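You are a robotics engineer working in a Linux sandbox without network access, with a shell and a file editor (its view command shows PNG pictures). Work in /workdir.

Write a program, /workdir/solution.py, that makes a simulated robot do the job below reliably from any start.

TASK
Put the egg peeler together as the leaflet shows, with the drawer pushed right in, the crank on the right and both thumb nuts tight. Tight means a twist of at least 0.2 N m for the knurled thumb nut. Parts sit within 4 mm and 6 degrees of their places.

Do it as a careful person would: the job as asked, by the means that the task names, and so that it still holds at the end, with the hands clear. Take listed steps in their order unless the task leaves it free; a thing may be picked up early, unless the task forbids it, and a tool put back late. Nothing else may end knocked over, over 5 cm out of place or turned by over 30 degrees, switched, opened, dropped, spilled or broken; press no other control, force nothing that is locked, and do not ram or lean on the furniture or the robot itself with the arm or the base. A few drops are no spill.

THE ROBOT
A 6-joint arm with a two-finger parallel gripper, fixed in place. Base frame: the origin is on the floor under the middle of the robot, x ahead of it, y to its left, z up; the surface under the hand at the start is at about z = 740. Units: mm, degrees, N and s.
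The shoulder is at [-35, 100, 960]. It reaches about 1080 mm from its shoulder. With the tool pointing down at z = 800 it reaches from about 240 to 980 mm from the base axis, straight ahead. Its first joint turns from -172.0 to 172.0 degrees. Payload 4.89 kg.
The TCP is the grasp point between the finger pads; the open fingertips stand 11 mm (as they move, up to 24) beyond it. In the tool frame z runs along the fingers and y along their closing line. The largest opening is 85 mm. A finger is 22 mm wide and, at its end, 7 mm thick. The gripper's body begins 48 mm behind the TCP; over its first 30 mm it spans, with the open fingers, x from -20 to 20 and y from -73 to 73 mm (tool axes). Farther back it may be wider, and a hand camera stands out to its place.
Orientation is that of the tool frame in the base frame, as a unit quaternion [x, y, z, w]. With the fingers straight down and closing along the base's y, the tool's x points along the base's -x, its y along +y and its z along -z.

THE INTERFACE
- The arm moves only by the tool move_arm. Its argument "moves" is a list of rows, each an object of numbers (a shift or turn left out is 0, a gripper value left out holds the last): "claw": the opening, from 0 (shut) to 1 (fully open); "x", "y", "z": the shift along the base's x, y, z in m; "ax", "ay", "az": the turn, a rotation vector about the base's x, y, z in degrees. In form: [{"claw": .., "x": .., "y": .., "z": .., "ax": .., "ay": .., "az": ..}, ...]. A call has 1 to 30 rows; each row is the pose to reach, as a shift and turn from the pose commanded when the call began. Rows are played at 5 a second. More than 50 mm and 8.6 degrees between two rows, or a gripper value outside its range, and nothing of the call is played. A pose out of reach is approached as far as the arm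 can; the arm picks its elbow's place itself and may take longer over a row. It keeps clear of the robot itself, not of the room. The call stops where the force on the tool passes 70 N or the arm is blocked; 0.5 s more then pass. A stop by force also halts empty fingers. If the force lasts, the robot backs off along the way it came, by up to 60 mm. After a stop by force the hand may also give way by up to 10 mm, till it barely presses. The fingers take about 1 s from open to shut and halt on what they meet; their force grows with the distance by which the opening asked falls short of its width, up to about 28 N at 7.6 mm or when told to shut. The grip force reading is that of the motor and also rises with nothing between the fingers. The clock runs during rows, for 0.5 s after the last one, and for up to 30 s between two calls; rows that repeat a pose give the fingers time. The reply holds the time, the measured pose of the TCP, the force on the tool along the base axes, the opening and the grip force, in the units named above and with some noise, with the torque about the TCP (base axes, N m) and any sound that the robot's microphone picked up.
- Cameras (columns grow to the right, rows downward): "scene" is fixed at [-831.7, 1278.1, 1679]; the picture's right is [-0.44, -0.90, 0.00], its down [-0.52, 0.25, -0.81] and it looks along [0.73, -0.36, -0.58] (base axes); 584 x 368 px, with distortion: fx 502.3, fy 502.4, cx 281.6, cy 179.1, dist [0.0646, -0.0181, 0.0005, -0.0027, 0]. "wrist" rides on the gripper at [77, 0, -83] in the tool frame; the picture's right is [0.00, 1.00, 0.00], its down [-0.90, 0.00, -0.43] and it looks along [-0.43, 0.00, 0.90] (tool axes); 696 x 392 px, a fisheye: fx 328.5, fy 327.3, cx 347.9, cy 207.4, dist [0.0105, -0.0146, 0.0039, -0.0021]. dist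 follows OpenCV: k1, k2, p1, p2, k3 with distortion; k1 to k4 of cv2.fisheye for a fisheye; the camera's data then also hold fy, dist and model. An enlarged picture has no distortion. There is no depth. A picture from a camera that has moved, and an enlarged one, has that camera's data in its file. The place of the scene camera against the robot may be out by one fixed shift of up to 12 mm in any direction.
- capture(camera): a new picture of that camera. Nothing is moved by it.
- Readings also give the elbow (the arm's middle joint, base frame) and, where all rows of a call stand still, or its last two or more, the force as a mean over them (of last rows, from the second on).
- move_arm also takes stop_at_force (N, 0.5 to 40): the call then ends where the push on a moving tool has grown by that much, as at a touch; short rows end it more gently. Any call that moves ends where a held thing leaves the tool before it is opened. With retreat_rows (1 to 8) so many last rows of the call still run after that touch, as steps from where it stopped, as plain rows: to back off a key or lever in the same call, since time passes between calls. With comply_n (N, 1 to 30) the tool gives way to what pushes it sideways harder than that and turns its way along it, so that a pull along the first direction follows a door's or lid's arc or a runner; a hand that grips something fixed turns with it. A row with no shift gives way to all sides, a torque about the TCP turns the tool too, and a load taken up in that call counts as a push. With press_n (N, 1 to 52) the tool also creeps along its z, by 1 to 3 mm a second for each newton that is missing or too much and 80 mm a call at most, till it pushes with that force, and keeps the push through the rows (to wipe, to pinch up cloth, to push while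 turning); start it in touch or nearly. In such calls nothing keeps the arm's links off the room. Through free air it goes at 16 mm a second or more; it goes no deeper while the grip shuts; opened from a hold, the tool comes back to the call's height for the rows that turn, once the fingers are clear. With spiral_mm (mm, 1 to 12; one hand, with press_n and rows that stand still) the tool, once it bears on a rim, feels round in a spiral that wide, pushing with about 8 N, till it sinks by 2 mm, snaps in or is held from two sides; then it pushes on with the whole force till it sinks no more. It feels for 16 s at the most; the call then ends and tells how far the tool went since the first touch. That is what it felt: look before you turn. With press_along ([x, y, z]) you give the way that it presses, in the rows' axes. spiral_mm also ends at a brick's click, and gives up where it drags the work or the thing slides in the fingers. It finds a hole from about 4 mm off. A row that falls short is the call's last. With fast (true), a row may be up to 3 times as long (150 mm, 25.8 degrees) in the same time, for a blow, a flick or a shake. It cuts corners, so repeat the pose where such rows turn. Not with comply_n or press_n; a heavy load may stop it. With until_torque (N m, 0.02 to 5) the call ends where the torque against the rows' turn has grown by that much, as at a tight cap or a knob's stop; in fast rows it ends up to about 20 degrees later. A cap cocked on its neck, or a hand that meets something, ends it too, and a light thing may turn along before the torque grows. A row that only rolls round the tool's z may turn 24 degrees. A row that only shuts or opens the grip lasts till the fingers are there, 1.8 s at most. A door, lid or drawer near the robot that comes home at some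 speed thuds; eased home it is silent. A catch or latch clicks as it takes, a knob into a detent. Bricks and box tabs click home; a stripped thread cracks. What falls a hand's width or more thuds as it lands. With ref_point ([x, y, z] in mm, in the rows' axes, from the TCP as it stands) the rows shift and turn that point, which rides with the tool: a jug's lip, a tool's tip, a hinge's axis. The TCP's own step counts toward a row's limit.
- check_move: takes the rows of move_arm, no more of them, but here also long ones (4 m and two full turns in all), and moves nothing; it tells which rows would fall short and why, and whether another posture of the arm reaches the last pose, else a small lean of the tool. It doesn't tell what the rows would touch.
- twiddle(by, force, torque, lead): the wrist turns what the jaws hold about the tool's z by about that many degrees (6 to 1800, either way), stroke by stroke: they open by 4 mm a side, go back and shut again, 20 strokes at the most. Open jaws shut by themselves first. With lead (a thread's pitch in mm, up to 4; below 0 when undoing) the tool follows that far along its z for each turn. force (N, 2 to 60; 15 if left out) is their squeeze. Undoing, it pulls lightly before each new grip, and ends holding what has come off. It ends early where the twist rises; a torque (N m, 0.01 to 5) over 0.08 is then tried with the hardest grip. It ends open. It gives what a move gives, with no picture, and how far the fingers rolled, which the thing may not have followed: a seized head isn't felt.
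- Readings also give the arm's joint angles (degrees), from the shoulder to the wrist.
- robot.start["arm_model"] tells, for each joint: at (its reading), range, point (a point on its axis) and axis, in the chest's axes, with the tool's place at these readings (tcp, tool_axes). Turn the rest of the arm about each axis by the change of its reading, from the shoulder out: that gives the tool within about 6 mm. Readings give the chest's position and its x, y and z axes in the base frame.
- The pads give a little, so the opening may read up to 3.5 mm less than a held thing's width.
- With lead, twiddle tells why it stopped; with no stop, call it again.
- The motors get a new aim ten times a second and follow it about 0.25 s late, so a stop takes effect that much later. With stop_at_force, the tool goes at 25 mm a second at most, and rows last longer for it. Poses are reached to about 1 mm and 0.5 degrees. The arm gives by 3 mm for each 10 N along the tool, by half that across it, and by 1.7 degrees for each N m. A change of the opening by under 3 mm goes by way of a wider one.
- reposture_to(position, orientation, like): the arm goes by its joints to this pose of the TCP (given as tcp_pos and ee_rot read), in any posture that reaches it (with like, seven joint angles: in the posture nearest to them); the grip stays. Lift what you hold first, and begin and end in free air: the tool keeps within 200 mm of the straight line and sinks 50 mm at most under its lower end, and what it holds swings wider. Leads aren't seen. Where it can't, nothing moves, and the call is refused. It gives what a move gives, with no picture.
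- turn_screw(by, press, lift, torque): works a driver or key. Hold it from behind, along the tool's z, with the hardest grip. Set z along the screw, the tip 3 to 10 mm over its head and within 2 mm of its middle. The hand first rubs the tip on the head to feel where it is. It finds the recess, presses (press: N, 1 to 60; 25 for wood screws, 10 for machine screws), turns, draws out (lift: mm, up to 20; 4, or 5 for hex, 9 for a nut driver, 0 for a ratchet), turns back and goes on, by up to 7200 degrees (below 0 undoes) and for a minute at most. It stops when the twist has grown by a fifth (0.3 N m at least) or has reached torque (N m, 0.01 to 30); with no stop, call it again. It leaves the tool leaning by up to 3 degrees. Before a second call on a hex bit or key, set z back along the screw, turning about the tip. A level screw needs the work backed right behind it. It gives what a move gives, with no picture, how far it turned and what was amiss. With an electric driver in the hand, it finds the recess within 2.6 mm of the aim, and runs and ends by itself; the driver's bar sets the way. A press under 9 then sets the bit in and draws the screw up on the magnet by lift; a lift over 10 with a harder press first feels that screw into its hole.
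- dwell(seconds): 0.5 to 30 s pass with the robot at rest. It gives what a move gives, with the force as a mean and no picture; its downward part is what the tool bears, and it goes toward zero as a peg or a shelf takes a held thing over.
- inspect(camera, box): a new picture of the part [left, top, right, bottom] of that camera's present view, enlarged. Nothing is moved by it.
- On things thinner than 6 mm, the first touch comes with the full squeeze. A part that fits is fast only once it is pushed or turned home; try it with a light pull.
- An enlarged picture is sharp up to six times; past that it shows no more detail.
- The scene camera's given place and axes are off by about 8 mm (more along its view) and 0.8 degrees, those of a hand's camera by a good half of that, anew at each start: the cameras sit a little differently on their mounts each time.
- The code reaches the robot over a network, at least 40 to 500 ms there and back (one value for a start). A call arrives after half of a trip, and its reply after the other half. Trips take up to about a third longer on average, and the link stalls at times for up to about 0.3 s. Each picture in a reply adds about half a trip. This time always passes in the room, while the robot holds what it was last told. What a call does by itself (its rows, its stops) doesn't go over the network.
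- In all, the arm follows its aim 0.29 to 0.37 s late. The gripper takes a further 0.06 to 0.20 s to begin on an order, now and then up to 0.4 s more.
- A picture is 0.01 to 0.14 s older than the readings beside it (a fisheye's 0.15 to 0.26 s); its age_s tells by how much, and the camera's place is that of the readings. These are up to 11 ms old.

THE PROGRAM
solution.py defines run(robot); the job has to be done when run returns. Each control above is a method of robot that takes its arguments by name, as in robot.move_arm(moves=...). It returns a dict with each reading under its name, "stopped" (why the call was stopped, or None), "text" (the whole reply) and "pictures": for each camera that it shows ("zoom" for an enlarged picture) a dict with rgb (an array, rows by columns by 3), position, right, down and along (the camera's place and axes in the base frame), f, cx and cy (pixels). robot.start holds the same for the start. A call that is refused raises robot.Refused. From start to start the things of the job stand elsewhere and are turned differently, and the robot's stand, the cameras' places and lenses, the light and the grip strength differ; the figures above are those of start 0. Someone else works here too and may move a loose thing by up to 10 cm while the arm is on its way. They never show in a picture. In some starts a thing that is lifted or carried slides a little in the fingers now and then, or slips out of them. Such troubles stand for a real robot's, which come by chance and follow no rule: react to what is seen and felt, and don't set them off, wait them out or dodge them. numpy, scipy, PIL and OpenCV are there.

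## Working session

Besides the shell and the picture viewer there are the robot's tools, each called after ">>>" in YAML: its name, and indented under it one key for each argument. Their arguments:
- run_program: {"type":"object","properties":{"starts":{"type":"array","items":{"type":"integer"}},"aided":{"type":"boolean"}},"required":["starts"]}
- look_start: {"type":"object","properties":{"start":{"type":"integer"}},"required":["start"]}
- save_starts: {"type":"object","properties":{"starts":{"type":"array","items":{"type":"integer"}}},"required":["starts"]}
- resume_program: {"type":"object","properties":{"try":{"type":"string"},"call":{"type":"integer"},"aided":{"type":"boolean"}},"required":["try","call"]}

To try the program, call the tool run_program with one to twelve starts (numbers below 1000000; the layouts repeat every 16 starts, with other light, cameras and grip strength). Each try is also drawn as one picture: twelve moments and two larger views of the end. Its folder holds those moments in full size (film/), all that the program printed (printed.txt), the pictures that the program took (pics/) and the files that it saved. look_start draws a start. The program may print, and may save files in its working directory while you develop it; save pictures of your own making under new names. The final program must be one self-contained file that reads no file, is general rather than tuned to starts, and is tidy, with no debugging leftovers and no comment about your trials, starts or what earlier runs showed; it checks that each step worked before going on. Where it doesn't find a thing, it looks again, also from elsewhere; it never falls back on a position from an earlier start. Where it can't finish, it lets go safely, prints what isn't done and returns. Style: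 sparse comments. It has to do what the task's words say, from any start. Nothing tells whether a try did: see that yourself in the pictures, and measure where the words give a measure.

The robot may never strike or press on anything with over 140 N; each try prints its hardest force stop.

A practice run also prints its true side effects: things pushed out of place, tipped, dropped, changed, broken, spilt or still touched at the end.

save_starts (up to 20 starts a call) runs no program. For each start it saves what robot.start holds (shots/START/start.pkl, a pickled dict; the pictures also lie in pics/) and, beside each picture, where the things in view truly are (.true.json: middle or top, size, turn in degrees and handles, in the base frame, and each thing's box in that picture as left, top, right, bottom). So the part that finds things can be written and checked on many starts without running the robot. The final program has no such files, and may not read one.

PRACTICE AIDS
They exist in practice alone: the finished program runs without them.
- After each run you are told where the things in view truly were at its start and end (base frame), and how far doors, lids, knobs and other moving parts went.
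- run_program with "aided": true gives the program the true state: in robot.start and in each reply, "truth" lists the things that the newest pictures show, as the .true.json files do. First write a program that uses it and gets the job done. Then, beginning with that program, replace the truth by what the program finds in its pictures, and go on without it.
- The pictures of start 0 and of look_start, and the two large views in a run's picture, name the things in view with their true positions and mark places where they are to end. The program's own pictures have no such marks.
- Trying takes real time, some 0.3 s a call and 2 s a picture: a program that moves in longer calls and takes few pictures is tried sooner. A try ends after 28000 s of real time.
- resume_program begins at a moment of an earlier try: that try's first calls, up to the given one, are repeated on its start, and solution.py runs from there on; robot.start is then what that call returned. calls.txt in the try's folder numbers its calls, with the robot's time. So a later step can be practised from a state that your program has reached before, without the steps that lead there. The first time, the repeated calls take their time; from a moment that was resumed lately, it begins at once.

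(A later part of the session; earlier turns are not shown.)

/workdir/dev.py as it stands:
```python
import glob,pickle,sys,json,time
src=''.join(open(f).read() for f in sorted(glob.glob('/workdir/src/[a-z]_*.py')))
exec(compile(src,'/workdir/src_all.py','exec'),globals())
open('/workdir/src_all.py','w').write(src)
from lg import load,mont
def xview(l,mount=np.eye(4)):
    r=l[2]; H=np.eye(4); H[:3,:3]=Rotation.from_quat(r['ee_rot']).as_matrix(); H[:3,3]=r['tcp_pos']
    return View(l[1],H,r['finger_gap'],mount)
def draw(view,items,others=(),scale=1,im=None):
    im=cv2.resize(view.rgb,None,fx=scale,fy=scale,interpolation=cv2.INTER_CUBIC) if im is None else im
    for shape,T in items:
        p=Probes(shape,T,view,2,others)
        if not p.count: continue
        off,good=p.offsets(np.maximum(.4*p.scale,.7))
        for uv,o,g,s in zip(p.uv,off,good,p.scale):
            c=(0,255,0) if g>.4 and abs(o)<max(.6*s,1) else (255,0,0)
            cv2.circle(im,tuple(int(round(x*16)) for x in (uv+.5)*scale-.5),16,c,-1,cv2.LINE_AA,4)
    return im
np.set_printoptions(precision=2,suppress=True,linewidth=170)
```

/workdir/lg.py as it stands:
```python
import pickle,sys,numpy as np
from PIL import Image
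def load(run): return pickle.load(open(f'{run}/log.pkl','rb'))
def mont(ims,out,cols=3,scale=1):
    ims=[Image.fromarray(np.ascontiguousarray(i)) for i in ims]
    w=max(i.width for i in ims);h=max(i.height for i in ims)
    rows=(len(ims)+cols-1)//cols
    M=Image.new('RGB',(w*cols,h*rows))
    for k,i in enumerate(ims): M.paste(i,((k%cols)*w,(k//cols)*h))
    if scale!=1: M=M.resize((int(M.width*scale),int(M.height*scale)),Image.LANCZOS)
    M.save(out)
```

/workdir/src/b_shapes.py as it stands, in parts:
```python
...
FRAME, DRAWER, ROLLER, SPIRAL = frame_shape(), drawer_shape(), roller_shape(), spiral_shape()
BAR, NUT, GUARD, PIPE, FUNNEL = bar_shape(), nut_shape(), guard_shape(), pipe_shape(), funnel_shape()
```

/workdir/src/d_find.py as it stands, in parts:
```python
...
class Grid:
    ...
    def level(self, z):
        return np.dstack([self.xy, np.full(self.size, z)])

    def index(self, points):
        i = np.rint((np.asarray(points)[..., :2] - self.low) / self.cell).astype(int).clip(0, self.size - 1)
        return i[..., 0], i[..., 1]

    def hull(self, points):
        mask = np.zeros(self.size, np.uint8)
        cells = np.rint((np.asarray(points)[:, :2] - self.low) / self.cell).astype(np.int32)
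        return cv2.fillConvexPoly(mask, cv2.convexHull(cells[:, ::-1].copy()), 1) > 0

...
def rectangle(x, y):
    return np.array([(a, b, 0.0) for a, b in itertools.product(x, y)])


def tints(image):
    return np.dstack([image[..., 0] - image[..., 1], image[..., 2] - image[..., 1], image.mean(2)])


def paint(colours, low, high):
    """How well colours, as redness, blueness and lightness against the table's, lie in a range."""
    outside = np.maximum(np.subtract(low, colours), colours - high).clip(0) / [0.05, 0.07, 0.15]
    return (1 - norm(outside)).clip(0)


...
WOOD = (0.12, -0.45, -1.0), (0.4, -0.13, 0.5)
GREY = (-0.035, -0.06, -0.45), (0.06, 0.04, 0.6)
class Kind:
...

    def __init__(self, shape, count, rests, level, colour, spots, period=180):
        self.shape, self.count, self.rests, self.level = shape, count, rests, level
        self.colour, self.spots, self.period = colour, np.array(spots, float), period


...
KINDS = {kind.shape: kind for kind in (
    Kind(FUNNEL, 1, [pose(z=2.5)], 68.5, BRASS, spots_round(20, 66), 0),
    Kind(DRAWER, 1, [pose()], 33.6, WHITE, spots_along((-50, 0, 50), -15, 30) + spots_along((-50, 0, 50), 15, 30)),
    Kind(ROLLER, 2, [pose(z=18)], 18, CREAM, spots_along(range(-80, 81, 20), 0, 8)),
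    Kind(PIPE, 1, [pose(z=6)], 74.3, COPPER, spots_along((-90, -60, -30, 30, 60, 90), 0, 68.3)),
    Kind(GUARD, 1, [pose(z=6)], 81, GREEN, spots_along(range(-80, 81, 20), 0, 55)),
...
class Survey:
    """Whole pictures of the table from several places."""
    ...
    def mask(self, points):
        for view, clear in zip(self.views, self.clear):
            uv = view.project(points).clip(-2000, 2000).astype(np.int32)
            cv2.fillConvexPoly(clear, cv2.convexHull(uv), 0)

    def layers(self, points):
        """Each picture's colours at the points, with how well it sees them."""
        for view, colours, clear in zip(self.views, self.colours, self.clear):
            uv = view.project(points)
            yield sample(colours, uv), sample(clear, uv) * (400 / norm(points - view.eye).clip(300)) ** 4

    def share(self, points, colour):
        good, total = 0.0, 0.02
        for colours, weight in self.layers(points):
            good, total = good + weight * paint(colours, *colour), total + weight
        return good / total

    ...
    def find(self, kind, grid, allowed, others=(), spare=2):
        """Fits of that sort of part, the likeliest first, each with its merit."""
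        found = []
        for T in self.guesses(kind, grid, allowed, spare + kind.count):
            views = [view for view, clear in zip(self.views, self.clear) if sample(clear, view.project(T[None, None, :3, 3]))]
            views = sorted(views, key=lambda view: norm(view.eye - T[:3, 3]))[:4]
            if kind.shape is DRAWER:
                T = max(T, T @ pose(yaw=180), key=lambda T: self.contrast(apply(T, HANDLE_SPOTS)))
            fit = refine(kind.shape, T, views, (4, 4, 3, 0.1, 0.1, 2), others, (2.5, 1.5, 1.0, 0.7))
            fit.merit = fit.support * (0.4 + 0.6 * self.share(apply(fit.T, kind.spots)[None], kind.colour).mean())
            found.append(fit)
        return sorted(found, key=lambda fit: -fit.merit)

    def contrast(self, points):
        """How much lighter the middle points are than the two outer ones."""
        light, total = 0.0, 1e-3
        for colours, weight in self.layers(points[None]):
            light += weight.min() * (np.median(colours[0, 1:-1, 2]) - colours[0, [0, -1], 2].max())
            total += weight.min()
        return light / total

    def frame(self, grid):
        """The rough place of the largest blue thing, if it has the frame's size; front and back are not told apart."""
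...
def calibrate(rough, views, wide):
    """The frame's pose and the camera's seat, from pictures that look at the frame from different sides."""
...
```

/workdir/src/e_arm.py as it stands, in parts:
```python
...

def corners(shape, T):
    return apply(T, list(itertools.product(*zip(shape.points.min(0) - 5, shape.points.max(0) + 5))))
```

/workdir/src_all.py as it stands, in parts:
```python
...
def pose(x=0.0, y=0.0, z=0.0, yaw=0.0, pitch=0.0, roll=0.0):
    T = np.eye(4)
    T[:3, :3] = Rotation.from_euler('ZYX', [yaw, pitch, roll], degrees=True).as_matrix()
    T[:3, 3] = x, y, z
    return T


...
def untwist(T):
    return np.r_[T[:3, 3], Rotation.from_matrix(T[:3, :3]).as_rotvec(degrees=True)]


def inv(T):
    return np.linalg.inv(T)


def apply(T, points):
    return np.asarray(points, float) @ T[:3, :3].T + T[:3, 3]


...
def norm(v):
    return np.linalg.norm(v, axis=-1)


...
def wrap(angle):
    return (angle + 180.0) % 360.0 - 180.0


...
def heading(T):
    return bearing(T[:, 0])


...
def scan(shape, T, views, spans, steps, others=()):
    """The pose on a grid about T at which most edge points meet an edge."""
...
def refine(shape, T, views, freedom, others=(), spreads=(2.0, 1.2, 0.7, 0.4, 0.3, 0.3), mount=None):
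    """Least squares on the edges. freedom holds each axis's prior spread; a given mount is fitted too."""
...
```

>>> run_program:
  starts: [32,33,34,35,36,37,40,42,43,45,46,47]
  aided: true

```text
start 32: the program ran to its end; ended at 49 s after 32 calls; force stops 0; side effects: none; picture: runs/010_start32/film.png
truly, at the start (base frame, mm): egg peeler frame middle [332.0, 825.0, 817.0], turned -172.0 degrees; shell drawer middle [150.0, 631.0, 757.0], turned -71.0 degrees; rubber roller middle [-31.0, 820.0, 761.0], turned 47.0 degrees; rubber roller middle [16.0, 776.0, 761.0], turned 47.0 degrees; feed spiral with crank middle [-72.0, 925.0, 752.0], turned 44.0 degrees; bearing bar middle [273.0, 522.0, 748.0], turned -50.0 degrees; bearing bar middle [307.0, 456.0, 748.0], turned 107.0 degrees; copper spray pipe middle [432.0, 404.0, 790.0], turned 57.0 degrees; water funnel middle [578.0, 619.0, 773.0], turned 8.0 degrees; splash guard middle [510.0, 355.0, 783.0], turned 57.0 degrees; knurled thumb nut middle [368.0, 619.0, 747.0], turned 16.0 degrees; knurled thumb nut middle [369.0, 522.0, 747.0], turned -46.0 degrees
truly, at the end (base frame, mm): egg peeler frame middle [332.0, 825.0, 817.0], turned -172.0 degrees; shell drawer middle [150.0, 631.0, 757.0], turned -71.0 degrees; rubber roller middle [-31.0, 820.0, 761.0], turned 47.0 degrees; rubber roller middle [16.0, 776.0, 761.0], turned 47.0 degrees; feed spiral with crank middle [-72.0, 925.0, 752.0], turned 44.0 degrees; bearing bar middle [273.0, 522.0, 748.0], turned -50.0 degrees; bearing bar middle [307.0, 456.0, 748.0], turned 107.0 degrees; copper spray pipe middle [432.0, 404.0, 790.0], turned 57.0 degrees; water funnel middle [578.0, 619.0, 773.0], turned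 8.0 degrees; splash guard middle [510.0, 355.0, 783.0], turned 57.0 degrees; knurled thumb nut middle [368.0, 619.0, 747.0], turned 16.0 degrees; knurled thumb nut middle [369.0, 522.0, 747.0], turned -46.0 degrees; funnel block middle [446.0, 587.0, 750.0], turned -45.0 degrees; roller rest middle [-7.0, 798.0, 749.0], turned -43.0 degrees; leaflet middle [179.0, 1205.0, 873.0], turned -49.0 degrees

start 33: the program ran to its end; ended at 51 s after 32 calls; force stops 0; side effects: none; picture: runs/010_start33/film.png
truly, at the start (base frame, mm): egg peeler frame middle [427.0, 731.0, 817.0], turned 104.0 degrees; shell drawer middle [288.0, 546.0, 757.0], turned -33.0 degrees; rubber roller middle [124.0, 780.0, 761.0], turned 44.0 degrees; rubber roller middle [168.0, 734.0, 761.0], turned 44.0 degrees; feed spiral with crank middle [19.0, 872.0, 752.0], turned 45.0 degrees; bearing bar middle [364.0, 417.0, 748.0], turned -46.0 degrees; bearing bar middle [443.0, 423.0, 748.0], turned -47.0 degrees; copper spray pipe middle [521.0, 370.0, 790.0], turned 62.0 degrees; water funnel middle [659.0, 685.0, 773.0], turned 140.0 degrees; splash guard middle [602.0, 326.0, 783.0], turned 62.0 degrees; knurled thumb nut middle [431.0, 486.0, 747.0], turned -26.0 degrees; knurled thumb nut middle [512.0, 508.0, 747.0], turned -164.0 degrees
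truly, at the end (base frame, mm): egg peeler frame middle [427.0, 731.0, 817.0], turned 104.0 degrees; shell drawer middle [288.0, 546.0, 757.0], turned -33.0 degrees; rubber roller middle [124.0, 780.0, 761.0], turned 44.0 degrees; rubber roller middle [168.0, 734.0, 761.0], turned 44.0 degrees; feed spiral with crank middle [19.0, 872.0, 752.0], turned 45.0 degrees; bearing bar middle [364.0, 417.0, 748.0], turned -46.0 degrees; bearing bar middle [443.0, 423.0, 748.0], turned -47.0 degrees; copper spray pipe middle [521.0, 370.0, 790.0], turned 62.0 degrees; water funnel middle [659.0, 685.0, 773.0], turned 140.0 degrees; splash guard middle [602.0, 326.0, 783.0], turned 62.0 degrees; knurled thumb nut middle [431.0, 486.0, 747.0], turned -26.0 degrees; knurled thumb nut middle [512.0, 508.0, 747.0], turned -164.0 degrees; funnel block middle [552.0, 551.0, 750.0], turned -45.0 degrees; roller rest middle [146.0, 757.0, 749.0], turned -46.0 degrees; leaflet middle [371.0, 1131.0, 873.0], turned -46.0 degrees

start 34: the program ran to its end; ended at 55 s after 32 calls; force stops 0; side effects: none; picture: runs/010_start34/film.png
truly, at the start (base frame, mm): egg peeler frame middle [338.0, 764.0, 817.0], turned -104.0 degrees; shell drawer middle [109.0, 663.0, 757.0], turned 136.0 degrees; rubber roller middle [46.0, 937.0, 761.0], turned 50.0 degrees; rubber roller middle [94.0, 895.0, 761.0], turned 50.0 degrees; feed spiral with crank middle [-129.0, 946.0, 752.0], turned 64.0 degrees; bearing bar middle [266.0, 463.0, 748.0], turned -162.0 degrees; bearing bar middle [631.0, 365.0, 748.0], turned -78.0 degrees; copper spray pipe middle [424.0, 452.0, 790.0], turned 45.0 degrees; water funnel middle [453.0, 589.0, 778.0], turned -21.0 degrees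; splash guard middle [489.0, 387.0, 783.0], turned 45.0 degrees; knurled thumb nut middle [283.0, 544.0, 747.0], turned 68.0 degrees; knurled thumb nut middle [366.0, 577.0, 747.0], turned -70.0 degrees; funnel block middle [453.0, 589.0, 750.0], turned -21.0 degrees; drying stand middle [456.0, 421.0, 752.0], turned -45.0 degrees
truly, at the end (base frame, mm): egg peeler frame middle [338.0, 764.0, 817.0], turned -104.0 degrees; shell drawer middle [109.0, 663.0, 757.0], turned 136.0 degrees; rubber roller middle [46.0, 937.0, 761.0], turned 50.0 degrees; rubber roller middle [94.0, 895.0, 761.0], turned 50.0 degrees; feed spiral with crank middle [-129.0, 946.0, 752.0], turned 64.0 degrees; bearing bar middle [266.0, 463.0, 748.0], turned -162.0 degrees; bearing bar middle [631.0, 365.0, 748.0], turned -78.0 degrees; copper spray pipe middle [424.0, 452.0, 790.0], turned 45.0 degrees; water funnel middle [453.0, 589.0, 778.0], turned -21.0 degrees; splash guard middle [489.0, 387.0, 783.0], turned 45.0 degrees; knurled thumb nut middle [283.0, 544.0, 747.0], turned 68.0 degrees; knurled thumb nut middle [366.0, 577.0, 747.0], turned -70.0 degrees; funnel block middle [453.0, 589.0, 750.0], turned -21.0 degrees; roller rest middle [70.0, 916.0, 749.0], turned -40.0 degrees; drying stand middle [456.0, 421.0, 752.0], turned -45.0 degrees

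start 35: the program ran to its end; ended at 51 s after 32 calls; force stops 0; side effects: none; picture: runs/010_start35/film.png
truly, at the start (base frame, mm): egg peeler frame middle [406.0, 815.0, 817.0], turned -44.0 degrees; shell drawer middle [231.0, 594.0, 757.0], turned -39.0 degrees; rubber roller middle [68.0, 828.0, 761.0], turned 72.0 degrees; rubber roller middle [313.0, 699.0, 755.0], turned 132.0 degrees; feed spiral with crank middle [-28.0, 930.0, 752.0], turned 38.0 degrees; bearing bar middle [348.0, 468.0, 748.0], turned 129.0 degrees; bearing bar middle [394.0, 388.0, 748.0], turned -31.0 degrees; copper spray pipe middle [583.0, 471.0, 790.0], turned 47.0 degrees; water funnel middle [592.0, 809.0, 773.0], turned 142.0 degrees; splash guard middle [651.0, 409.0, 783.0], turned 47.0 degrees; knurled thumb nut middle [509.0, 672.0, 747.0], turned 21.0 degrees; knurled thumb nut middle [426.0, 533.0, 747.0], turned -36.0 degrees; roller rest middle [98.0, 818.0, 749.0], turned -18.0 degrees; funnel block middle [516.0, 587.0, 750.0], turned -45.0 degrees
truly, at the end (base frame, mm): egg peeler frame middle [406.0, 815.0, 817.0], turned -44.0 degrees; shell drawer middle [231.0, 594.0, 757.0], turned -39.0 degrees; rubber roller middle [68.0, 828.0, 761.0], turned 72.0 degrees; rubber roller middle [313.0, 699.0, 755.0], turned 132.0 degrees; feed spiral with crank middle [-28.0, 930.0, 752.0], turned 38.0 degrees; bearing bar middle [348.0, 468.0, 748.0], turned 129.0 degrees; bearing bar middle [394.0, 388.0, 748.0], turned -31.0 degrees; copper spray pipe middle [583.0, 471.0, 790.0], turned 47.0 degrees; water funnel middle [592.0, 809.0, 773.0], turned 142.0 degrees; splash guard middle [651.0, 409.0, 783.0], turned 47.0 degrees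; knurled thumb nut middle [509.0, 672.0, 747.0], turned 21.0 degrees; knurled thumb nut middle [426.0, 533.0, 747.0], turned -36.0 degrees; funnel block middle [516.0, 587.0, 750.0], turned -45.0 degrees; roller rest middle [98.0, 818.0, 749.0], turned -18.0 degrees; leaflet middle [163.0, 1153.0, 873.0], turned -47.0 degrees

start 36: the program ran to its end; ended at 57 s after 32 calls; force stops 0; side effects: none; picture: runs/010_start36/film.png
truly, at the start (base frame, mm): egg peeler frame middle [748.0, 383.0, 817.0], turned 48.0 degrees; shell drawer middle [527.0, 450.0, 757.0], turned -90.0 degrees; rubber roller middle [575.0, 742.0, 761.0], turned -9.0 degrees; rubber roller middle [565.0, 678.0, 761.0], turned -9.0 degrees; feed spiral with crank middle [579.0, 857.0, 752.0], turned 0.0 degrees; bearing bar middle [426.0, 409.0, 748.0], turned -4.0 degrees; bearing bar middle [499.0, 169.0, 748.0], turned -76.0 degrees; copper spray pipe middle [704.0, 85.0, 790.0], turned 7.0 degrees; water funnel middle [777.0, 191.0, 778.0], turned -103.0 degrees; splash guard middle [715.0, -6.0, 783.0], turned 7.0 degrees; knurled thumb nut middle [605.0, 214.0, 747.0], turned -18.0 degrees; knurled thumb nut middle [657.0, 174.0, 747.0], turned 84.0 degrees; drying stand middle [710.0, 40.0, 752.0], turned -83.0 degrees; funnel block middle [777.0, 191.0, 750.0], turned -103.0 degrees
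truly, at the end (base frame, mm): egg peeler frame middle [748.0, 383.0, 817.0], turned 48.0 degrees; shell drawer middle [527.0, 450.0, 757.0], turned -90.0 degrees; rubber roller middle [575.0, 742.0, 761.0], turned -9.0 degrees; rubber roller middle [565.0, 678.0, 761.0], turned -9.0 degrees; feed spiral with crank middle [579.0, 857.0, 752.0], turned 0.0 degrees; bearing bar middle [426.0, 409.0, 748.0], turned -4.0 degrees; bearing bar middle [499.0, 169.0, 748.0], turned -76.0 degrees; copper spray pipe middle [704.0, 85.0, 790.0], turned 7.0 degrees; water funnel middle [777.0, 191.0, 778.0], turned -103.0 degrees; splash guard middle [715.0, -6.0, 783.0], turned 7.0 degrees; knurled thumb nut middle [605.0, 214.0, 747.0], turned -18.0 degrees; knurled thumb nut middle [657.0, 174.0, 747.0], turned 84.0 degrees; funnel block middle [777.0, 191.0, 750.0], turned -103.0 degrees; leaflet middle [882.0, 767.0, 873.0], turned -91.0 degrees; drying stand middle [710.0, 40.0, 752.0], turned -83.0 degrees; roller rest middle [570.0, 710.0, 749.0], turned -99.0 degrees

start 37: the program ran to its end; ended at 61 s after 32 calls; force stops 0; side effects: none; picture: runs/010_start37/film.png
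truly, at the start (base frame, mm): egg peeler frame middle [309.0, 757.0, 817.0], turned -42.0 degrees; shell drawer middle [182.0, 612.0, 757.0], turned -44.0 degrees; rubber roller middle [123.0, 899.0, 761.0], turned 49.0 degrees; rubber roller middle [172.0, 858.0, 761.0], turned 49.0 degrees; feed spiral with crank middle [-56.0, 944.0, 752.0], turned 54.0 degrees; bearing bar middle [328.0, 454.0, 748.0], turned -44.0 degrees; bearing bar middle [279.0, 472.0, 748.0], turned -34.0 degrees; copper spray pipe middle [514.0, 467.0, 790.0], turned 37.0 degrees; water funnel middle [483.0, 671.0, 778.0], turned -58.0 degrees; splash guard middle [569.0, 394.0, 783.0], turned 37.0 degrees; knurled thumb nut middle [399.0, 572.0, 747.0], turned 104.0 degrees; knurled thumb nut middle [393.0, 462.0, 747.0], turned -46.0 degrees; drying stand middle [541.0, 431.0, 752.0], turned -53.0 degrees
truly, at the end (base frame, mm): egg peeler frame middle [309.0, 757.0, 817.0], turned -42.0 degrees; shell drawer middle [182.0, 612.0, 757.0], turned -44.0 degrees; rubber roller middle [123.0, 899.0, 761.0], turned 49.0 degrees; rubber roller middle [172.0, 858.0, 761.0], turned 49.0 degrees; feed spiral with crank middle [-56.0, 944.0, 752.0], turned 54.0 degrees; bearing bar middle [328.0, 454.0, 748.0], turned -44.0 degrees; bearing bar middle [279.0, 472.0, 748.0], turned -34.0 degrees; copper spray pipe middle [514.0, 467.0, 790.0], turned 37.0 degrees; water funnel middle [483.0, 671.0, 778.0], turned -58.0 degrees; splash guard middle [569.0, 394.0, 783.0], turned 37.0 degrees; knurled thumb nut middle [399.0, 572.0, 747.0], turned 104.0 degrees; knurled thumb nut middle [393.0, 462.0, 747.0], turned -46.0 degrees; roller rest middle [148.0, 878.0, 749.0], turned -41.0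 degrees; funnel block middle [483.0, 671.0, 750.0], turned -58.0 degrees

start 40: the program ran to its end; ended at 47 s after 32 calls; force stops 0; side effects: none; picture: runs/010_start40/film.png
truly, at the start (base frame, mm): egg peeler frame middle [733.0, 422.0, 817.0], turned 9.0 degrees; shell drawer middle [452.0, 462.0, 757.0], turned -90.0 degrees; rubber roller middle [613.0, 703.0, 761.0], turned -19.0 degrees; rubber roller middle [592.0, 643.0, 761.0], turned -19.0 degrees; feed spiral with crank middle [566.0, 850.0, 752.0], turned 8.0 degrees; bearing bar middle [457.0, 299.0, 748.0], turned 127.0 degrees; bearing bar middle [602.0, -15.0, 748.0], turned -76.0 degrees; copper spray pipe middle [581.0, 135.0, 790.0], turned -1.0 degrees; water funnel middle [594.0, 266.0, 773.0], turned 7.0 degrees; splash guard middle [580.0, 43.0, 783.0], turned -1.0 degrees; knurled thumb nut middle [744.0, 277.0, 747.0], turned 57.0 degrees; knurled thumb nut middle [867.0, 246.0, 747.0], turned -117.0 degrees
truly, at the end (base frame, mm): egg peeler frame middle [733.0, 422.0, 817.0], turned 9.0 degrees; shell drawer middle [452.0, 462.0, 757.0], turned -90.0 degrees; rubber roller middle [613.0, 703.0, 761.0], turned -19.0 degrees; rubber roller middle [592.0, 643.0, 761.0], turned -19.0 degrees; feed spiral with crank middle [566.0, 850.0, 752.0], turned 8.0 degrees; bearing bar middle [457.0, 299.0, 748.0], turned 127.0 degrees; bearing bar middle [602.0, -15.0, 748.0], turned -76.0 degrees; copper spray pipe middle [581.0, 135.0, 790.0], turned -1.0 degrees; water funnel middle [594.0, 266.0, 773.0], turned 7.0 degrees; splash guard middle [580.0, 43.0, 783.0], turned -1.0 degrees; knurled thumb nut middle [744.0, 277.0, 747.0], turned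 57.0 degrees; knurled thumb nut middle [867.0, 246.0, 747.0], turned -117.0 degrees; funnel block middle [680.0, 200.0, 750.0], turned -90.0 degrees; roller rest middle [603.0, 673.0, 749.0], turned -109.0 degrees; leaflet middle [905.0, 778.0, 873.0], turned -84.0 degrees; drying stand middle [581.0, 90.0, 752.0], turned -91.0 degrees

start 42: the program ran to its end; ended at 53 s after 32 calls; force stops 0; side effects: none; picture: runs/010_start42/film.png
truly, at the start (base frame, mm): egg peeler frame middle [450.0, 803.0, 817.0], turned -134.0 degrees; shell drawer middle [287.0, 645.0, 757.0], turned -47.0 degrees; rubber roller middle [73.0, 793.0, 761.0], turned 70.0 degrees; rubber roller middle [133.0, 770.0, 761.0], turned 70.0 degrees; feed spiral with crank middle [15.0, 941.0, 752.0], turned 57.0 degrees; bearing bar middle [245.0, 519.0, 748.0], turned 35.0 degrees; bearing bar middle [733.0, 385.0, 748.0], turned -63.0 degrees; copper spray pipe middle [603.0, 501.0, 790.0], turned 46.0 degrees; water funnel middle [563.0, 700.0, 773.0], turned 52.0 degrees; splash guard middle [669.0, 437.0, 783.0], turned 46.0 degrees; knurled thumb nut middle [490.0, 605.0, 747.0], turned 179.0 degrees; knurled thumb nut middle [458.0, 642.0, 747.0], turned 59.0 degrees
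truly, at the end (base frame, mm): egg peeler frame middle [450.0, 803.0, 817.0], turned -134.0 degrees; shell drawer middle [287.0, 645.0, 757.0], turned -47.0 degrees; rubber roller middle [73.0, 793.0, 761.0], turned 70.0 degrees; rubber roller middle [133.0, 770.0, 761.0], turned 70.0 degrees; feed spiral with crank middle [15.0, 941.0, 752.0], turned 57.0 degrees; bearing bar middle [245.0, 519.0, 748.0], turned 35.0 degrees; bearing bar middle [733.0, 385.0, 748.0], turned -63.0 degrees; copper spray pipe middle [603.0, 501.0, 790.0], turned 46.0 degrees; water funnel middle [563.0, 700.0, 773.0], turned 52.0 degrees; splash guard middle [669.0, 437.0, 783.0], turned 46.0 degrees; knurled thumb nut middle [490.0, 605.0, 747.0], turned 179.0 degrees; knurled thumb nut middle [458.0, 642.0, 747.0], turned 59.0 degrees; funnel block middle [552.0, 551.0, 750.0], turned -45.0 degrees; leaflet middle [293.0, 1094.0, 873.0], turned -54.0 degrees; roller rest middle [103.0, 782.0, 749.0], turned -20.0 degrees

start 43: the program ran to its end; ended at 54 s after 32 calls; force stops 0; side effects: none; picture: runs/010_start43/film.png
truly, at the start (base frame, mm): egg peeler frame middle [424.0, 782.0, 817.0], turned 4.0 degrees; shell drawer middle [270.0, 556.0, 757.0], turned 134.0 degrees; rubber roller middle [60.0, 788.0, 761.0], turned 42.0 degrees; rubber roller middle [103.0, 740.0, 761.0], turned 42.0 degrees; feed spiral with crank middle [59.0, 945.0, 752.0], turned 42.0 degrees; bearing bar middle [349.0, 426.0, 748.0], turned -47.0 degrees; bearing bar middle [389.0, 377.0, 748.0], turned -44.0 degrees; copper spray pipe middle [563.0, 464.0, 790.0], turned 49.0 degrees; water funnel middle [667.0, 301.0, 773.0], turned -65.0 degrees; splash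 guard middle [633.0, 404.0, 783.0], turned 49.0 degrees; knurled thumb nut middle [483.0, 521.0, 747.0], turned -101.0 degrees; knurled thumb nut middle [506.0, 627.0, 747.0], turned -12.0 degrees; funnel block middle [552.0, 551.0, 750.0], turned -45.0 degrees; drying stand middle [597.0, 434.0, 752.0], turned -41.0 degrees
truly, at the end (base frame, mm): egg peeler frame middle [424.0, 782.0, 817.0], turned 4.0 degrees; shell drawer middle [270.0, 556.0, 757.0], turned 134.0 degrees; rubber roller middle [60.0, 788.0, 761.0], turned 42.0 degrees; rubber roller middle [103.0, 740.0, 761.0], turned 42.0 degrees; feed spiral with crank middle [59.0, 945.0, 752.0], turned 42.0 degrees; bearing bar middle [349.0, 426.0, 748.0], turned -47.0 degrees; bearing bar middle [389.0, 377.0, 748.0], turned -44.0 degrees; copper spray pipe middle [563.0, 464.0, 790.0], turned 49.0 degrees; water funnel middle [667.0, 301.0, 773.0], turned -65.0 degrees; splash guard middle [633.0, 404.0, 783.0], turned 49.0 degrees; knurled thumb nut middle [483.0, 521.0, 747.0], turned -101.0 degrees; knurled thumb nut middle [506.0, 627.0, 747.0], turned -12.0 degrees; funnel block middle [552.0, 551.0, 750.0], turned -45.0 degrees; roller rest middle [82.0, 764.0, 749.0], turned -48.0 degrees; leaflet middle [227.0, 1161.0, 873.0], turned -42.0 degrees

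start 45: the program ran to its end; ended at 58 s after 31 calls; force stops 0; side effects: none; picture: runs/010_start45/film.png
truly, at the start (base frame, mm): egg peeler frame middle [273.0, 675.0, 817.0], turned -36.0 degrees; shell drawer middle [161.0, 514.0, 757.0], turned -45.0 degrees; rubber roller middle [78.0, 877.0, 761.0], turned 44.0 degrees; rubber roller middle [123.0, 831.0, 761.0], turned 44.0 degrees; feed spiral with crank middle [-4.0, 930.0, 752.0], turned 40.0 degrees; bearing bar middle [276.0, 383.0, 748.0], turned -95.0 degrees; bearing bar middle [366.0, 309.0, 748.0], turned -26.0 degrees; copper spray pipe middle [495.0, 321.0, 790.0], turned 48.0 degrees; water funnel middle [370.0, 494.0, 773.0], turned 97.0 degrees; splash guard middle [563.0, 259.0, 783.0], turned 48.0 degrees; knurled thumb nut middle [482.0, 623.0, 747.0], turned 165.0 degrees; knurled thumb nut middle [528.0, 596.0, 747.0], turned 128.0 degrees; drying stand middle [528.0, 291.0, 752.0], turned -42.0 degrees; funnel block middle [481.0, 481.0, 750.0], turned -45.0 degrees
truly, at the end (base frame, mm): egg peeler frame middle [273.0, 675.0, 817.0], turned -36.0 degrees; shell drawer middle [161.0, 514.0, 757.0], turned -45.0 degrees; rubber roller middle [78.0, 877.0, 761.0], turned 44.0 degrees; rubber roller middle [123.0, 831.0, 761.0], turned 44.0 degrees; feed spiral with crank middle [-4.0, 930.0, 752.0], turned 40.0 degrees; bearing bar middle [276.0, 383.0, 748.0], turned -95.0 degrees; bearing bar middle [366.0, 309.0, 748.0], turned -26.0 degrees; copper spray pipe middle [495.0, 321.0, 790.0], turned 48.0 degrees; water funnel middle [370.0, 494.0, 773.0], turned 97.0 degrees; splash guard middle [563.0, 259.0, 783.0], turned 48.0 degrees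; knurled thumb nut middle [482.0, 623.0, 747.0], turned 165.0 degrees; knurled thumb nut middle [528.0, 596.0, 747.0], turned 128.0 degrees; roller rest middle [101.0, 854.0, 749.0], turned -46.0 degrees; funnel block middle [481.0, 481.0, 750.0], turned -45.0 degrees

start 46: the program ran to its end; ended at 49 s after 32 calls; force stops 0; side effects: none; picture: runs/010_start46/film.png
truly, at the start (base frame, mm): egg peeler frame middle [331.0, 700.0, 817.0], turned -47.0 degrees; shell drawer middle [168.0, 562.0, 757.0], turned -50.0 degrees; rubber roller middle [63.0, 818.0, 761.0], turned 62.0 degrees; rubber roller middle [119.0, 787.0, 761.0], turned 62.0 degrees; feed spiral with crank middle [-55.0, 898.0, 752.0], turned 33.0 degrees; bearing bar middle [559.0, 758.0, 748.0], turned -137.0 degrees; bearing bar middle [307.0, 398.0, 748.0], turned 131.0 degrees; copper spray pipe middle [493.0, 349.0, 790.0], turned 45.0 degrees; water funnel middle [366.0, 360.0, 773.0], turned -146.0 degrees; splash guard middle [558.0, 284.0, 783.0], turned 45.0 degrees; knurled thumb nut middle [415.0, 478.0, 747.0], turned 66.0 degrees; knurled thumb nut middle [386.0, 524.0, 747.0], turned -172.0 degrees; funnel block middle [516.0, 516.0, 750.0], turned -45.0 degrees
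truly, at the end (base frame, mm): egg peeler frame middle [331.0, 700.0, 817.0], turned -47.0 degrees; shell drawer middle [168.0, 562.0, 757.0], turned -50.0 degrees; rubber roller middle [63.0, 818.0, 761.0], turned 62.0 degrees; rubber roller middle [119.0, 787.0, 761.0], turned 62.0 degrees; feed spiral with crank middle [-55.0, 898.0, 752.0], turned 33.0 degrees; bearing bar middle [559.0, 758.0, 748.0], turned -137.0 degrees; bearing bar middle [307.0, 398.0, 748.0], turned 131.0 degrees; copper spray pipe middle [493.0, 349.0, 790.0], turned 45.0 degrees; water funnel middle [366.0, 360.0, 773.0], turned -146.0 degrees; splash guard middle [558.0, 284.0, 783.0], turned 45.0 degrees; knurled thumb nut middle [415.0, 478.0, 747.0], turned 66.0 degrees; knurled thumb nut middle [386.0, 524.0, 747.0], turned -172.0 degrees; roller rest middle [91.0, 802.0, 749.0], turned -28.0 degrees; funnel block middle [516.0, 516.0, 750.0], turned -45.0 degrees; leaflet middle [249.0, 1120.0, 873.0], turned -42.0 degrees

start 47: the program ran to its end; ended at 57 s after 32 calls; force stops 0; side effects: none; picture: runs/010_start47/film.png
truly, at the start (base frame, mm): egg peeler frame middle [361.0, 650.0, 817.0], turned 119.0 degrees; shell drawer middle [114.0, 543.0, 757.0], turned -49.0 degrees; rubber roller middle [18.0, 767.0, 761.0], turned 33.0 degrees; rubber roller middle [200.0, 758.0, 755.0], turned -137.0 degrees; feed spiral with crank middle [-82.0, 864.0, 752.0], turned 57.0 degrees; bearing bar middle [264.0, 390.0, 748.0], turned -117.0 degrees; bearing bar middle [367.0, 291.0, 748.0], turned 143.0 degrees; copper spray pipe middle [557.0, 404.0, 790.0], turned 47.0 degrees; water funnel middle [576.0, 685.0, 773.0], turned 81.0 degrees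; splash guard middle [624.0, 341.0, 783.0], turned 47.0 degrees; knurled thumb nut middle [305.0, 458.0, 747.0], turned -85.0 degrees; knurled thumb nut middle [455.0, 394.0, 747.0], turned -20.0 degrees; drying stand middle [590.0, 373.0, 752.0], turned -43.0 degrees
truly, at the end (base frame, mm): egg peeler frame middle [361.0, 650.0, 817.0], turned 119.0 degrees; shell drawer middle [114.0, 543.0, 757.0], turned -49.0 degrees; rubber roller middle [18.0, 767.0, 761.0], turned 33.0 degrees; rubber roller middle [200.0, 758.0, 755.0], turned -137.0 degrees; feed spiral with crank middle [-82.0, 864.0, 752.0], turned 57.0 degrees; bearing bar middle [264.0, 390.0, 748.0], turned -117.0 degrees; bearing bar middle [367.0, 291.0, 748.0], turned 143.0 degrees; copper spray pipe middle [557.0, 404.0, 790.0], turned 47.0 degrees; water funnel middle [576.0, 685.0, 773.0], turned 81.0 degrees; splash guard middle [624.0, 341.0, 783.0], turned 47.0 degrees; knurled thumb nut middle [305.0, 458.0, 747.0], turned -85.0 degrees; knurled thumb nut middle [455.0, 394.0, 747.0], turned -20.0 degrees; funnel block middle [481.0, 481.0, 750.0], turned -45.0 degrees; roller rest middle [35.0, 740.0, 749.0], turned -57.0 degrees; drying stand middle [590.0, 373.0, 752.0], turned -43.0 degrees
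```

```bash
cd /workdir; python - <<'EOF'
p='src/d_find.py'; s=open(p).read()
s=s.replace("""            fit = refine(kind.shape, T, views, (4, 4, 3, 0.1, 0.1, 2), others, (2.5, 1.5, 1.0, 0.7))
""","""            T = scan(kind.shape, T, views, (15, 4, 3, 0, 0, 2 * bool(kind.period)), (1.5, 1, 3, 1, 1, 1), others)
            fit = refine(kind.shape, T, views, (3, 3, 3, 0.1, 0.1, 2), others, (1.5, 1.0, 0.7))
""")
s=s.replace("""    def contrast(self""","""    def parts(self, wanted, grid, allowed, others=()):
        \"\"\"The (shape, pose) of the wanted shapes that are seen.\"\"\"
        found, allowed = [], allowed.copy()
        for shape, kind in KINDS.items():
            left = wanted.count(shape)
            for fit in self.find(kind, grid, allowed, [*others, *found]) if left else ():
                if left and fit.merit > kind.least and allowed[grid.index(fit.T[:3, 3])]:
                    found.append((shape, fit.T))
                    allowed &= ~grid.hull(footprint(shape, fit.T, 4))
                    left -= 1
        return found

    def bare(self, grid):
        \"\"\"Where some picture shows a wide stretch of smooth grey table.\"\"\"
        votes = np.zeros(grid.size)
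        for colours, weight in self.layers(grid.level(self.table)):
            gx, gy = np.gradient(colours, axis=(0, 1))
            smooth = np.hypot(norm(gx), norm(gy)) < 0.045
            labels, _ = ndimage.label(ndimage.binary_opening(smooth & (paint(colours, *GREY) > 0.5) & (weight > 0.1)))
            votes += (labels > 0) & (np.bincount(labels.ravel())[labels] * grid.cell ** 2 > 5000)
        return votes > 0

    def contrast(self""")
s=s.replace("colour, spots, period=180):","colour, spots, period=180, least=0.25):").replace("self.colour, self.spots, self.period = colour, np.array(spots, float), period","self.colour, self.spots, self.period, self.least = colour, np.array(spots, float), period, least")
s=s.replace("def tints(image):","""def footprint(shape, T, margin=0.0):
    low, high = (shape.points - shape.radii[:, None]).min(0), (shape.points + shape.radii[:, None]).max(0)
    for a, b, _ in shape.rods:
        low, high = np.min([low, a, b], 0), np.max([high, a, b], 0)
    return apply(T, list(itertools.product(*zip(low - margin, high + margin))))


def tints(image):""")
open(p,'w').write(s)
p='src/e_arm.py'; s=open(p).read()
s=s[:s.index("\n\ndef corners(")]
open(p,'w').write(s)
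EOF
cat > t3.py <<'EOF'
from dev import *
import multiprocessing as mp
cv2.setNumThreads(1)
key={FUNNEL:'water funnel',DRAWER:'drawer',ROLLER:'rubber roller',PIPE:'pipe',GUARD:'guard',BAR:'bar',SPIRAL:'spiral',NUT:'nut'}
def tpose(shape,t):
    T=pose(*t['centre'][:2],740,t['yaw'])
    if shape is DRAWER: return T@pose(0,11)
    if shape is BAR: return T@pose(yaw=90)
    if shape is SPIRAL: return T@pose(-25,19.5)
    return T
def one(s):
    log,tr=load(glob.glob('runs/010_start%d'%s)[-1])
    V=[xview(l) for l in log if l[0]=='survey']; C=[xview(l) for l in log if l[0]=='calib']
    t0=time.time()
    f=[t for t in tr if 'frame' in t['name']][0]; FT=pose(*f['centre'][:2],740,f['yaw'])
    mid=FT[:3,3]+[-30,-60,0]
    G=Grid([mid],620,3); r=Survey(V,740,mid).frame(G)
    fit=calibrate(r,[C[i] for i in (2,1,4,3,0)],V); F=fit.T
    o=f'{s} {untwist(inv(FT)@r)[[0,1,5]].round(0)} {fit.support:.2f} '
    S=Survey(V,F[2,3],mid)
    S.mask(apply(F,list(itertools.product((-121,121),(-65,65),(0,125)))))
    r=norm(G.xy-[60,0]); allowed=(r>330)&(r<1200)&~G.hull(apply(F,rectangle((-124,124),(-68,68))))
    rec={}; orig=S.find
    def spy(kind,*a):
        rec[kind.shape]=orig(kind,*a); return rec[kind.shape]
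    S.find=spy
    parts=S.parts([k.shape for k in KINDS.values() for _ in range(k.count)],G,allowed,[(FRAME,F)])
    for shape,kind in KINDS.items():
        TT=[tpose(shape,t) for t in tr if key[shape] in t['name']]
        good,bad={},[0]
        for f in rec[shape]:
            d=[norm((f.T-T)[:2,3]) for T in TT]; i=int(np.argmin(d))
            if d[i]<4 and (not kind.period or abs(wrap((heading(f.T)-heading(TT[i]))*(1 if shape is DRAWER else 360/kind.period)))<8): good[i]=max(good.get(i,0),f.merit)
            elif d[i]>(60 if kind.period else 20) or f is rec[shape][0]: bad.append(f.merit)
        o+=f"{shape.name[-5:]} "+','.join('%2d'%(100*good.get(i,0)) for i in range(len(TT)))+'/%2d '%(100*max(bad))
    S=Survey(V,F[2,3],mid)
    bare=S.bare(G); wood=S.share(G.level(F[2,3]+12),WOOD)
    pickle.dump(dict(F=F,parts=[(sh.name,T) for sh,T in parts],bare=bare,wood=wood,mid=mid,truth=tr,mount=fit.mount),open(f'v/sv{s}.pkl','wb'))
    return o+'%d %.0fs'%(len(parts),time.time()-t0)
if __name__=='__main__':
  with mp.Pool(2) as p:
    for o in p.imap(one,[int(a) for a in sys.argv[1:]] or [32,33,34,35,36,37,40,42,43,45,46,47]): print(o)
EOF
OMP_NUM_THREADS=1 python t3.py
cat > t5.py <<'EOF'
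from t3 import *
ims=[]
byname={k.name:k for k in KINDS}
for s in [32,33,34,35,36,37,40,42,43,45,46,47]:
    d=pickle.load(open(f'v/sv{s}.pkl','rb')); G=Grid([d['mid']],620,3)
    im=np.zeros((*G.size,3),np.uint8); im[d['bare']]=150; im[d['wood']>.5]=(200,120,40)
    P=lambda p:cv2.convexHull(np.rint((p[:,:2]-G.low)/3).astype(np.int32)[:,::-1].copy())
    for n,T in d['parts']: cv2.polylines(im,[P(footprint(byname[n],T))],True,(0,255,0))
    cv2.polylines(im,[P(footprint(FRAME,d['F']))],True,(0,200,255))
    for t in d['truth']:
        if 'leaf' in t['name']: cv2.polylines(im,[P(apply(pose(*t['centre'],t['yaw']),rectangle((-210,210),(-96,96))))],True,(255,0,0))
    ims.append(im[::-1,::-1])
mont(ims,'v/a.png',4)
EOF
python t5.py
```

```text
32 [  -4.   -8. -179.] 0.80 unnel 35/11 rawer 56/ 0 oller 55,60/ 0  pipe 50/ 0 guard 69/ 0 g bar 75,88/ 0 piral 54/ 0 b nut 89,77/19 11 31s
33 [ 7. -2. -0.] 0.77 unnel 35/ 7 rawer 56/ 0 oller 73,84/ 0  pipe 72/ 0 guard 65/ 0 g bar 83,84/ 0 piral 58/ 0 b nut 83,91/18 11 31s
34 [  -1.   10. -179.] 0.76 unnel 48/ 5 rawer 48/ 0 oller 66,75/ 0  pipe 70/ 0 guard 67/ 0 g bar 79,84/ 0 piral 46/23 b nut 73,84/23 11 29s
35 [  1.  19. 179.] 0.80 unnel 48/12 rawer 61/ 0 oller 81,77/ 0  pipe 74/ 0 guard 64/ 0 g bar 79,85/ 0 piral 58/ 0 b nut 90,89/11 11 30s
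36 [-2. -2.  1.] 0.79 unnel 54/ 7 rawer 62/ 0 oller 76,72/ 0  pipe 79/ 0 guard 63/ 0 g bar 87,86/ 0 piral 56/15 b nut 90,87/10 11 28s
37 [ -0.   0. 178.] 0.76 unnel 62/ 5 rawer 54/ 0 oller 78,83/ 0  pipe 74/ 0 guard 64/ 0 g bar 84,82/ 0 piral 54/ 0 b nut 88,84/15 11 28s
40 [6. 5. 1.] 0.74 unnel 64/10 rawer 62/ 0 oller 89,89/ 0  pipe 83/ 0 guard 74/ 0 g bar 83,87/ 0 piral 55/ 0 b nut 89,89/13 11 28s
42 [ -12.    2. -179.] 0.77 unnel 62/10 rawer 54/ 0 oller 77,79/ 0  pipe 76/ 0 guard 65/ 0 g bar 80,82/ 0 piral 58/ 0 b nut 84,79/25 11 29s
43 [ 8. -1.  3.] 0.79 unnel 44/12 rawer 67/ 0 oller 81,90/ 0  pipe 75/ 0 guard 68/ 0 g bar 83,87/ 0 piral 62/ 0 b nut 89,82/19 11 28s
45 [  -2.   -2. -179.] 0.75 unnel 37/ 7 rawer 50/ 0 oller 61,66/ 0  pipe 60/ 0 guard 63/ 0 g bar 64,70/ 0 piral 58/ 0 b nut 76,77/13 11 28s
46 [  5.   1. 179.] 0.79 unnel 48/ 9 rawer 59/ 0 oller 79,81/ 0  pipe 65/ 0 guard 74/ 0 g bar 87,89/ 0 piral 61/ 0 b nut 76,70/34 11 31s
47 [-3.  0.  1.] 0.81 unnel 58/ 7 rawer 57/ 0 oller 92,89/ 0  pipe 77/ 0 guard 63/ 0 g bar 74,86/ 0 piral 58/ 0 b nut 87,80/12 11 31s
```

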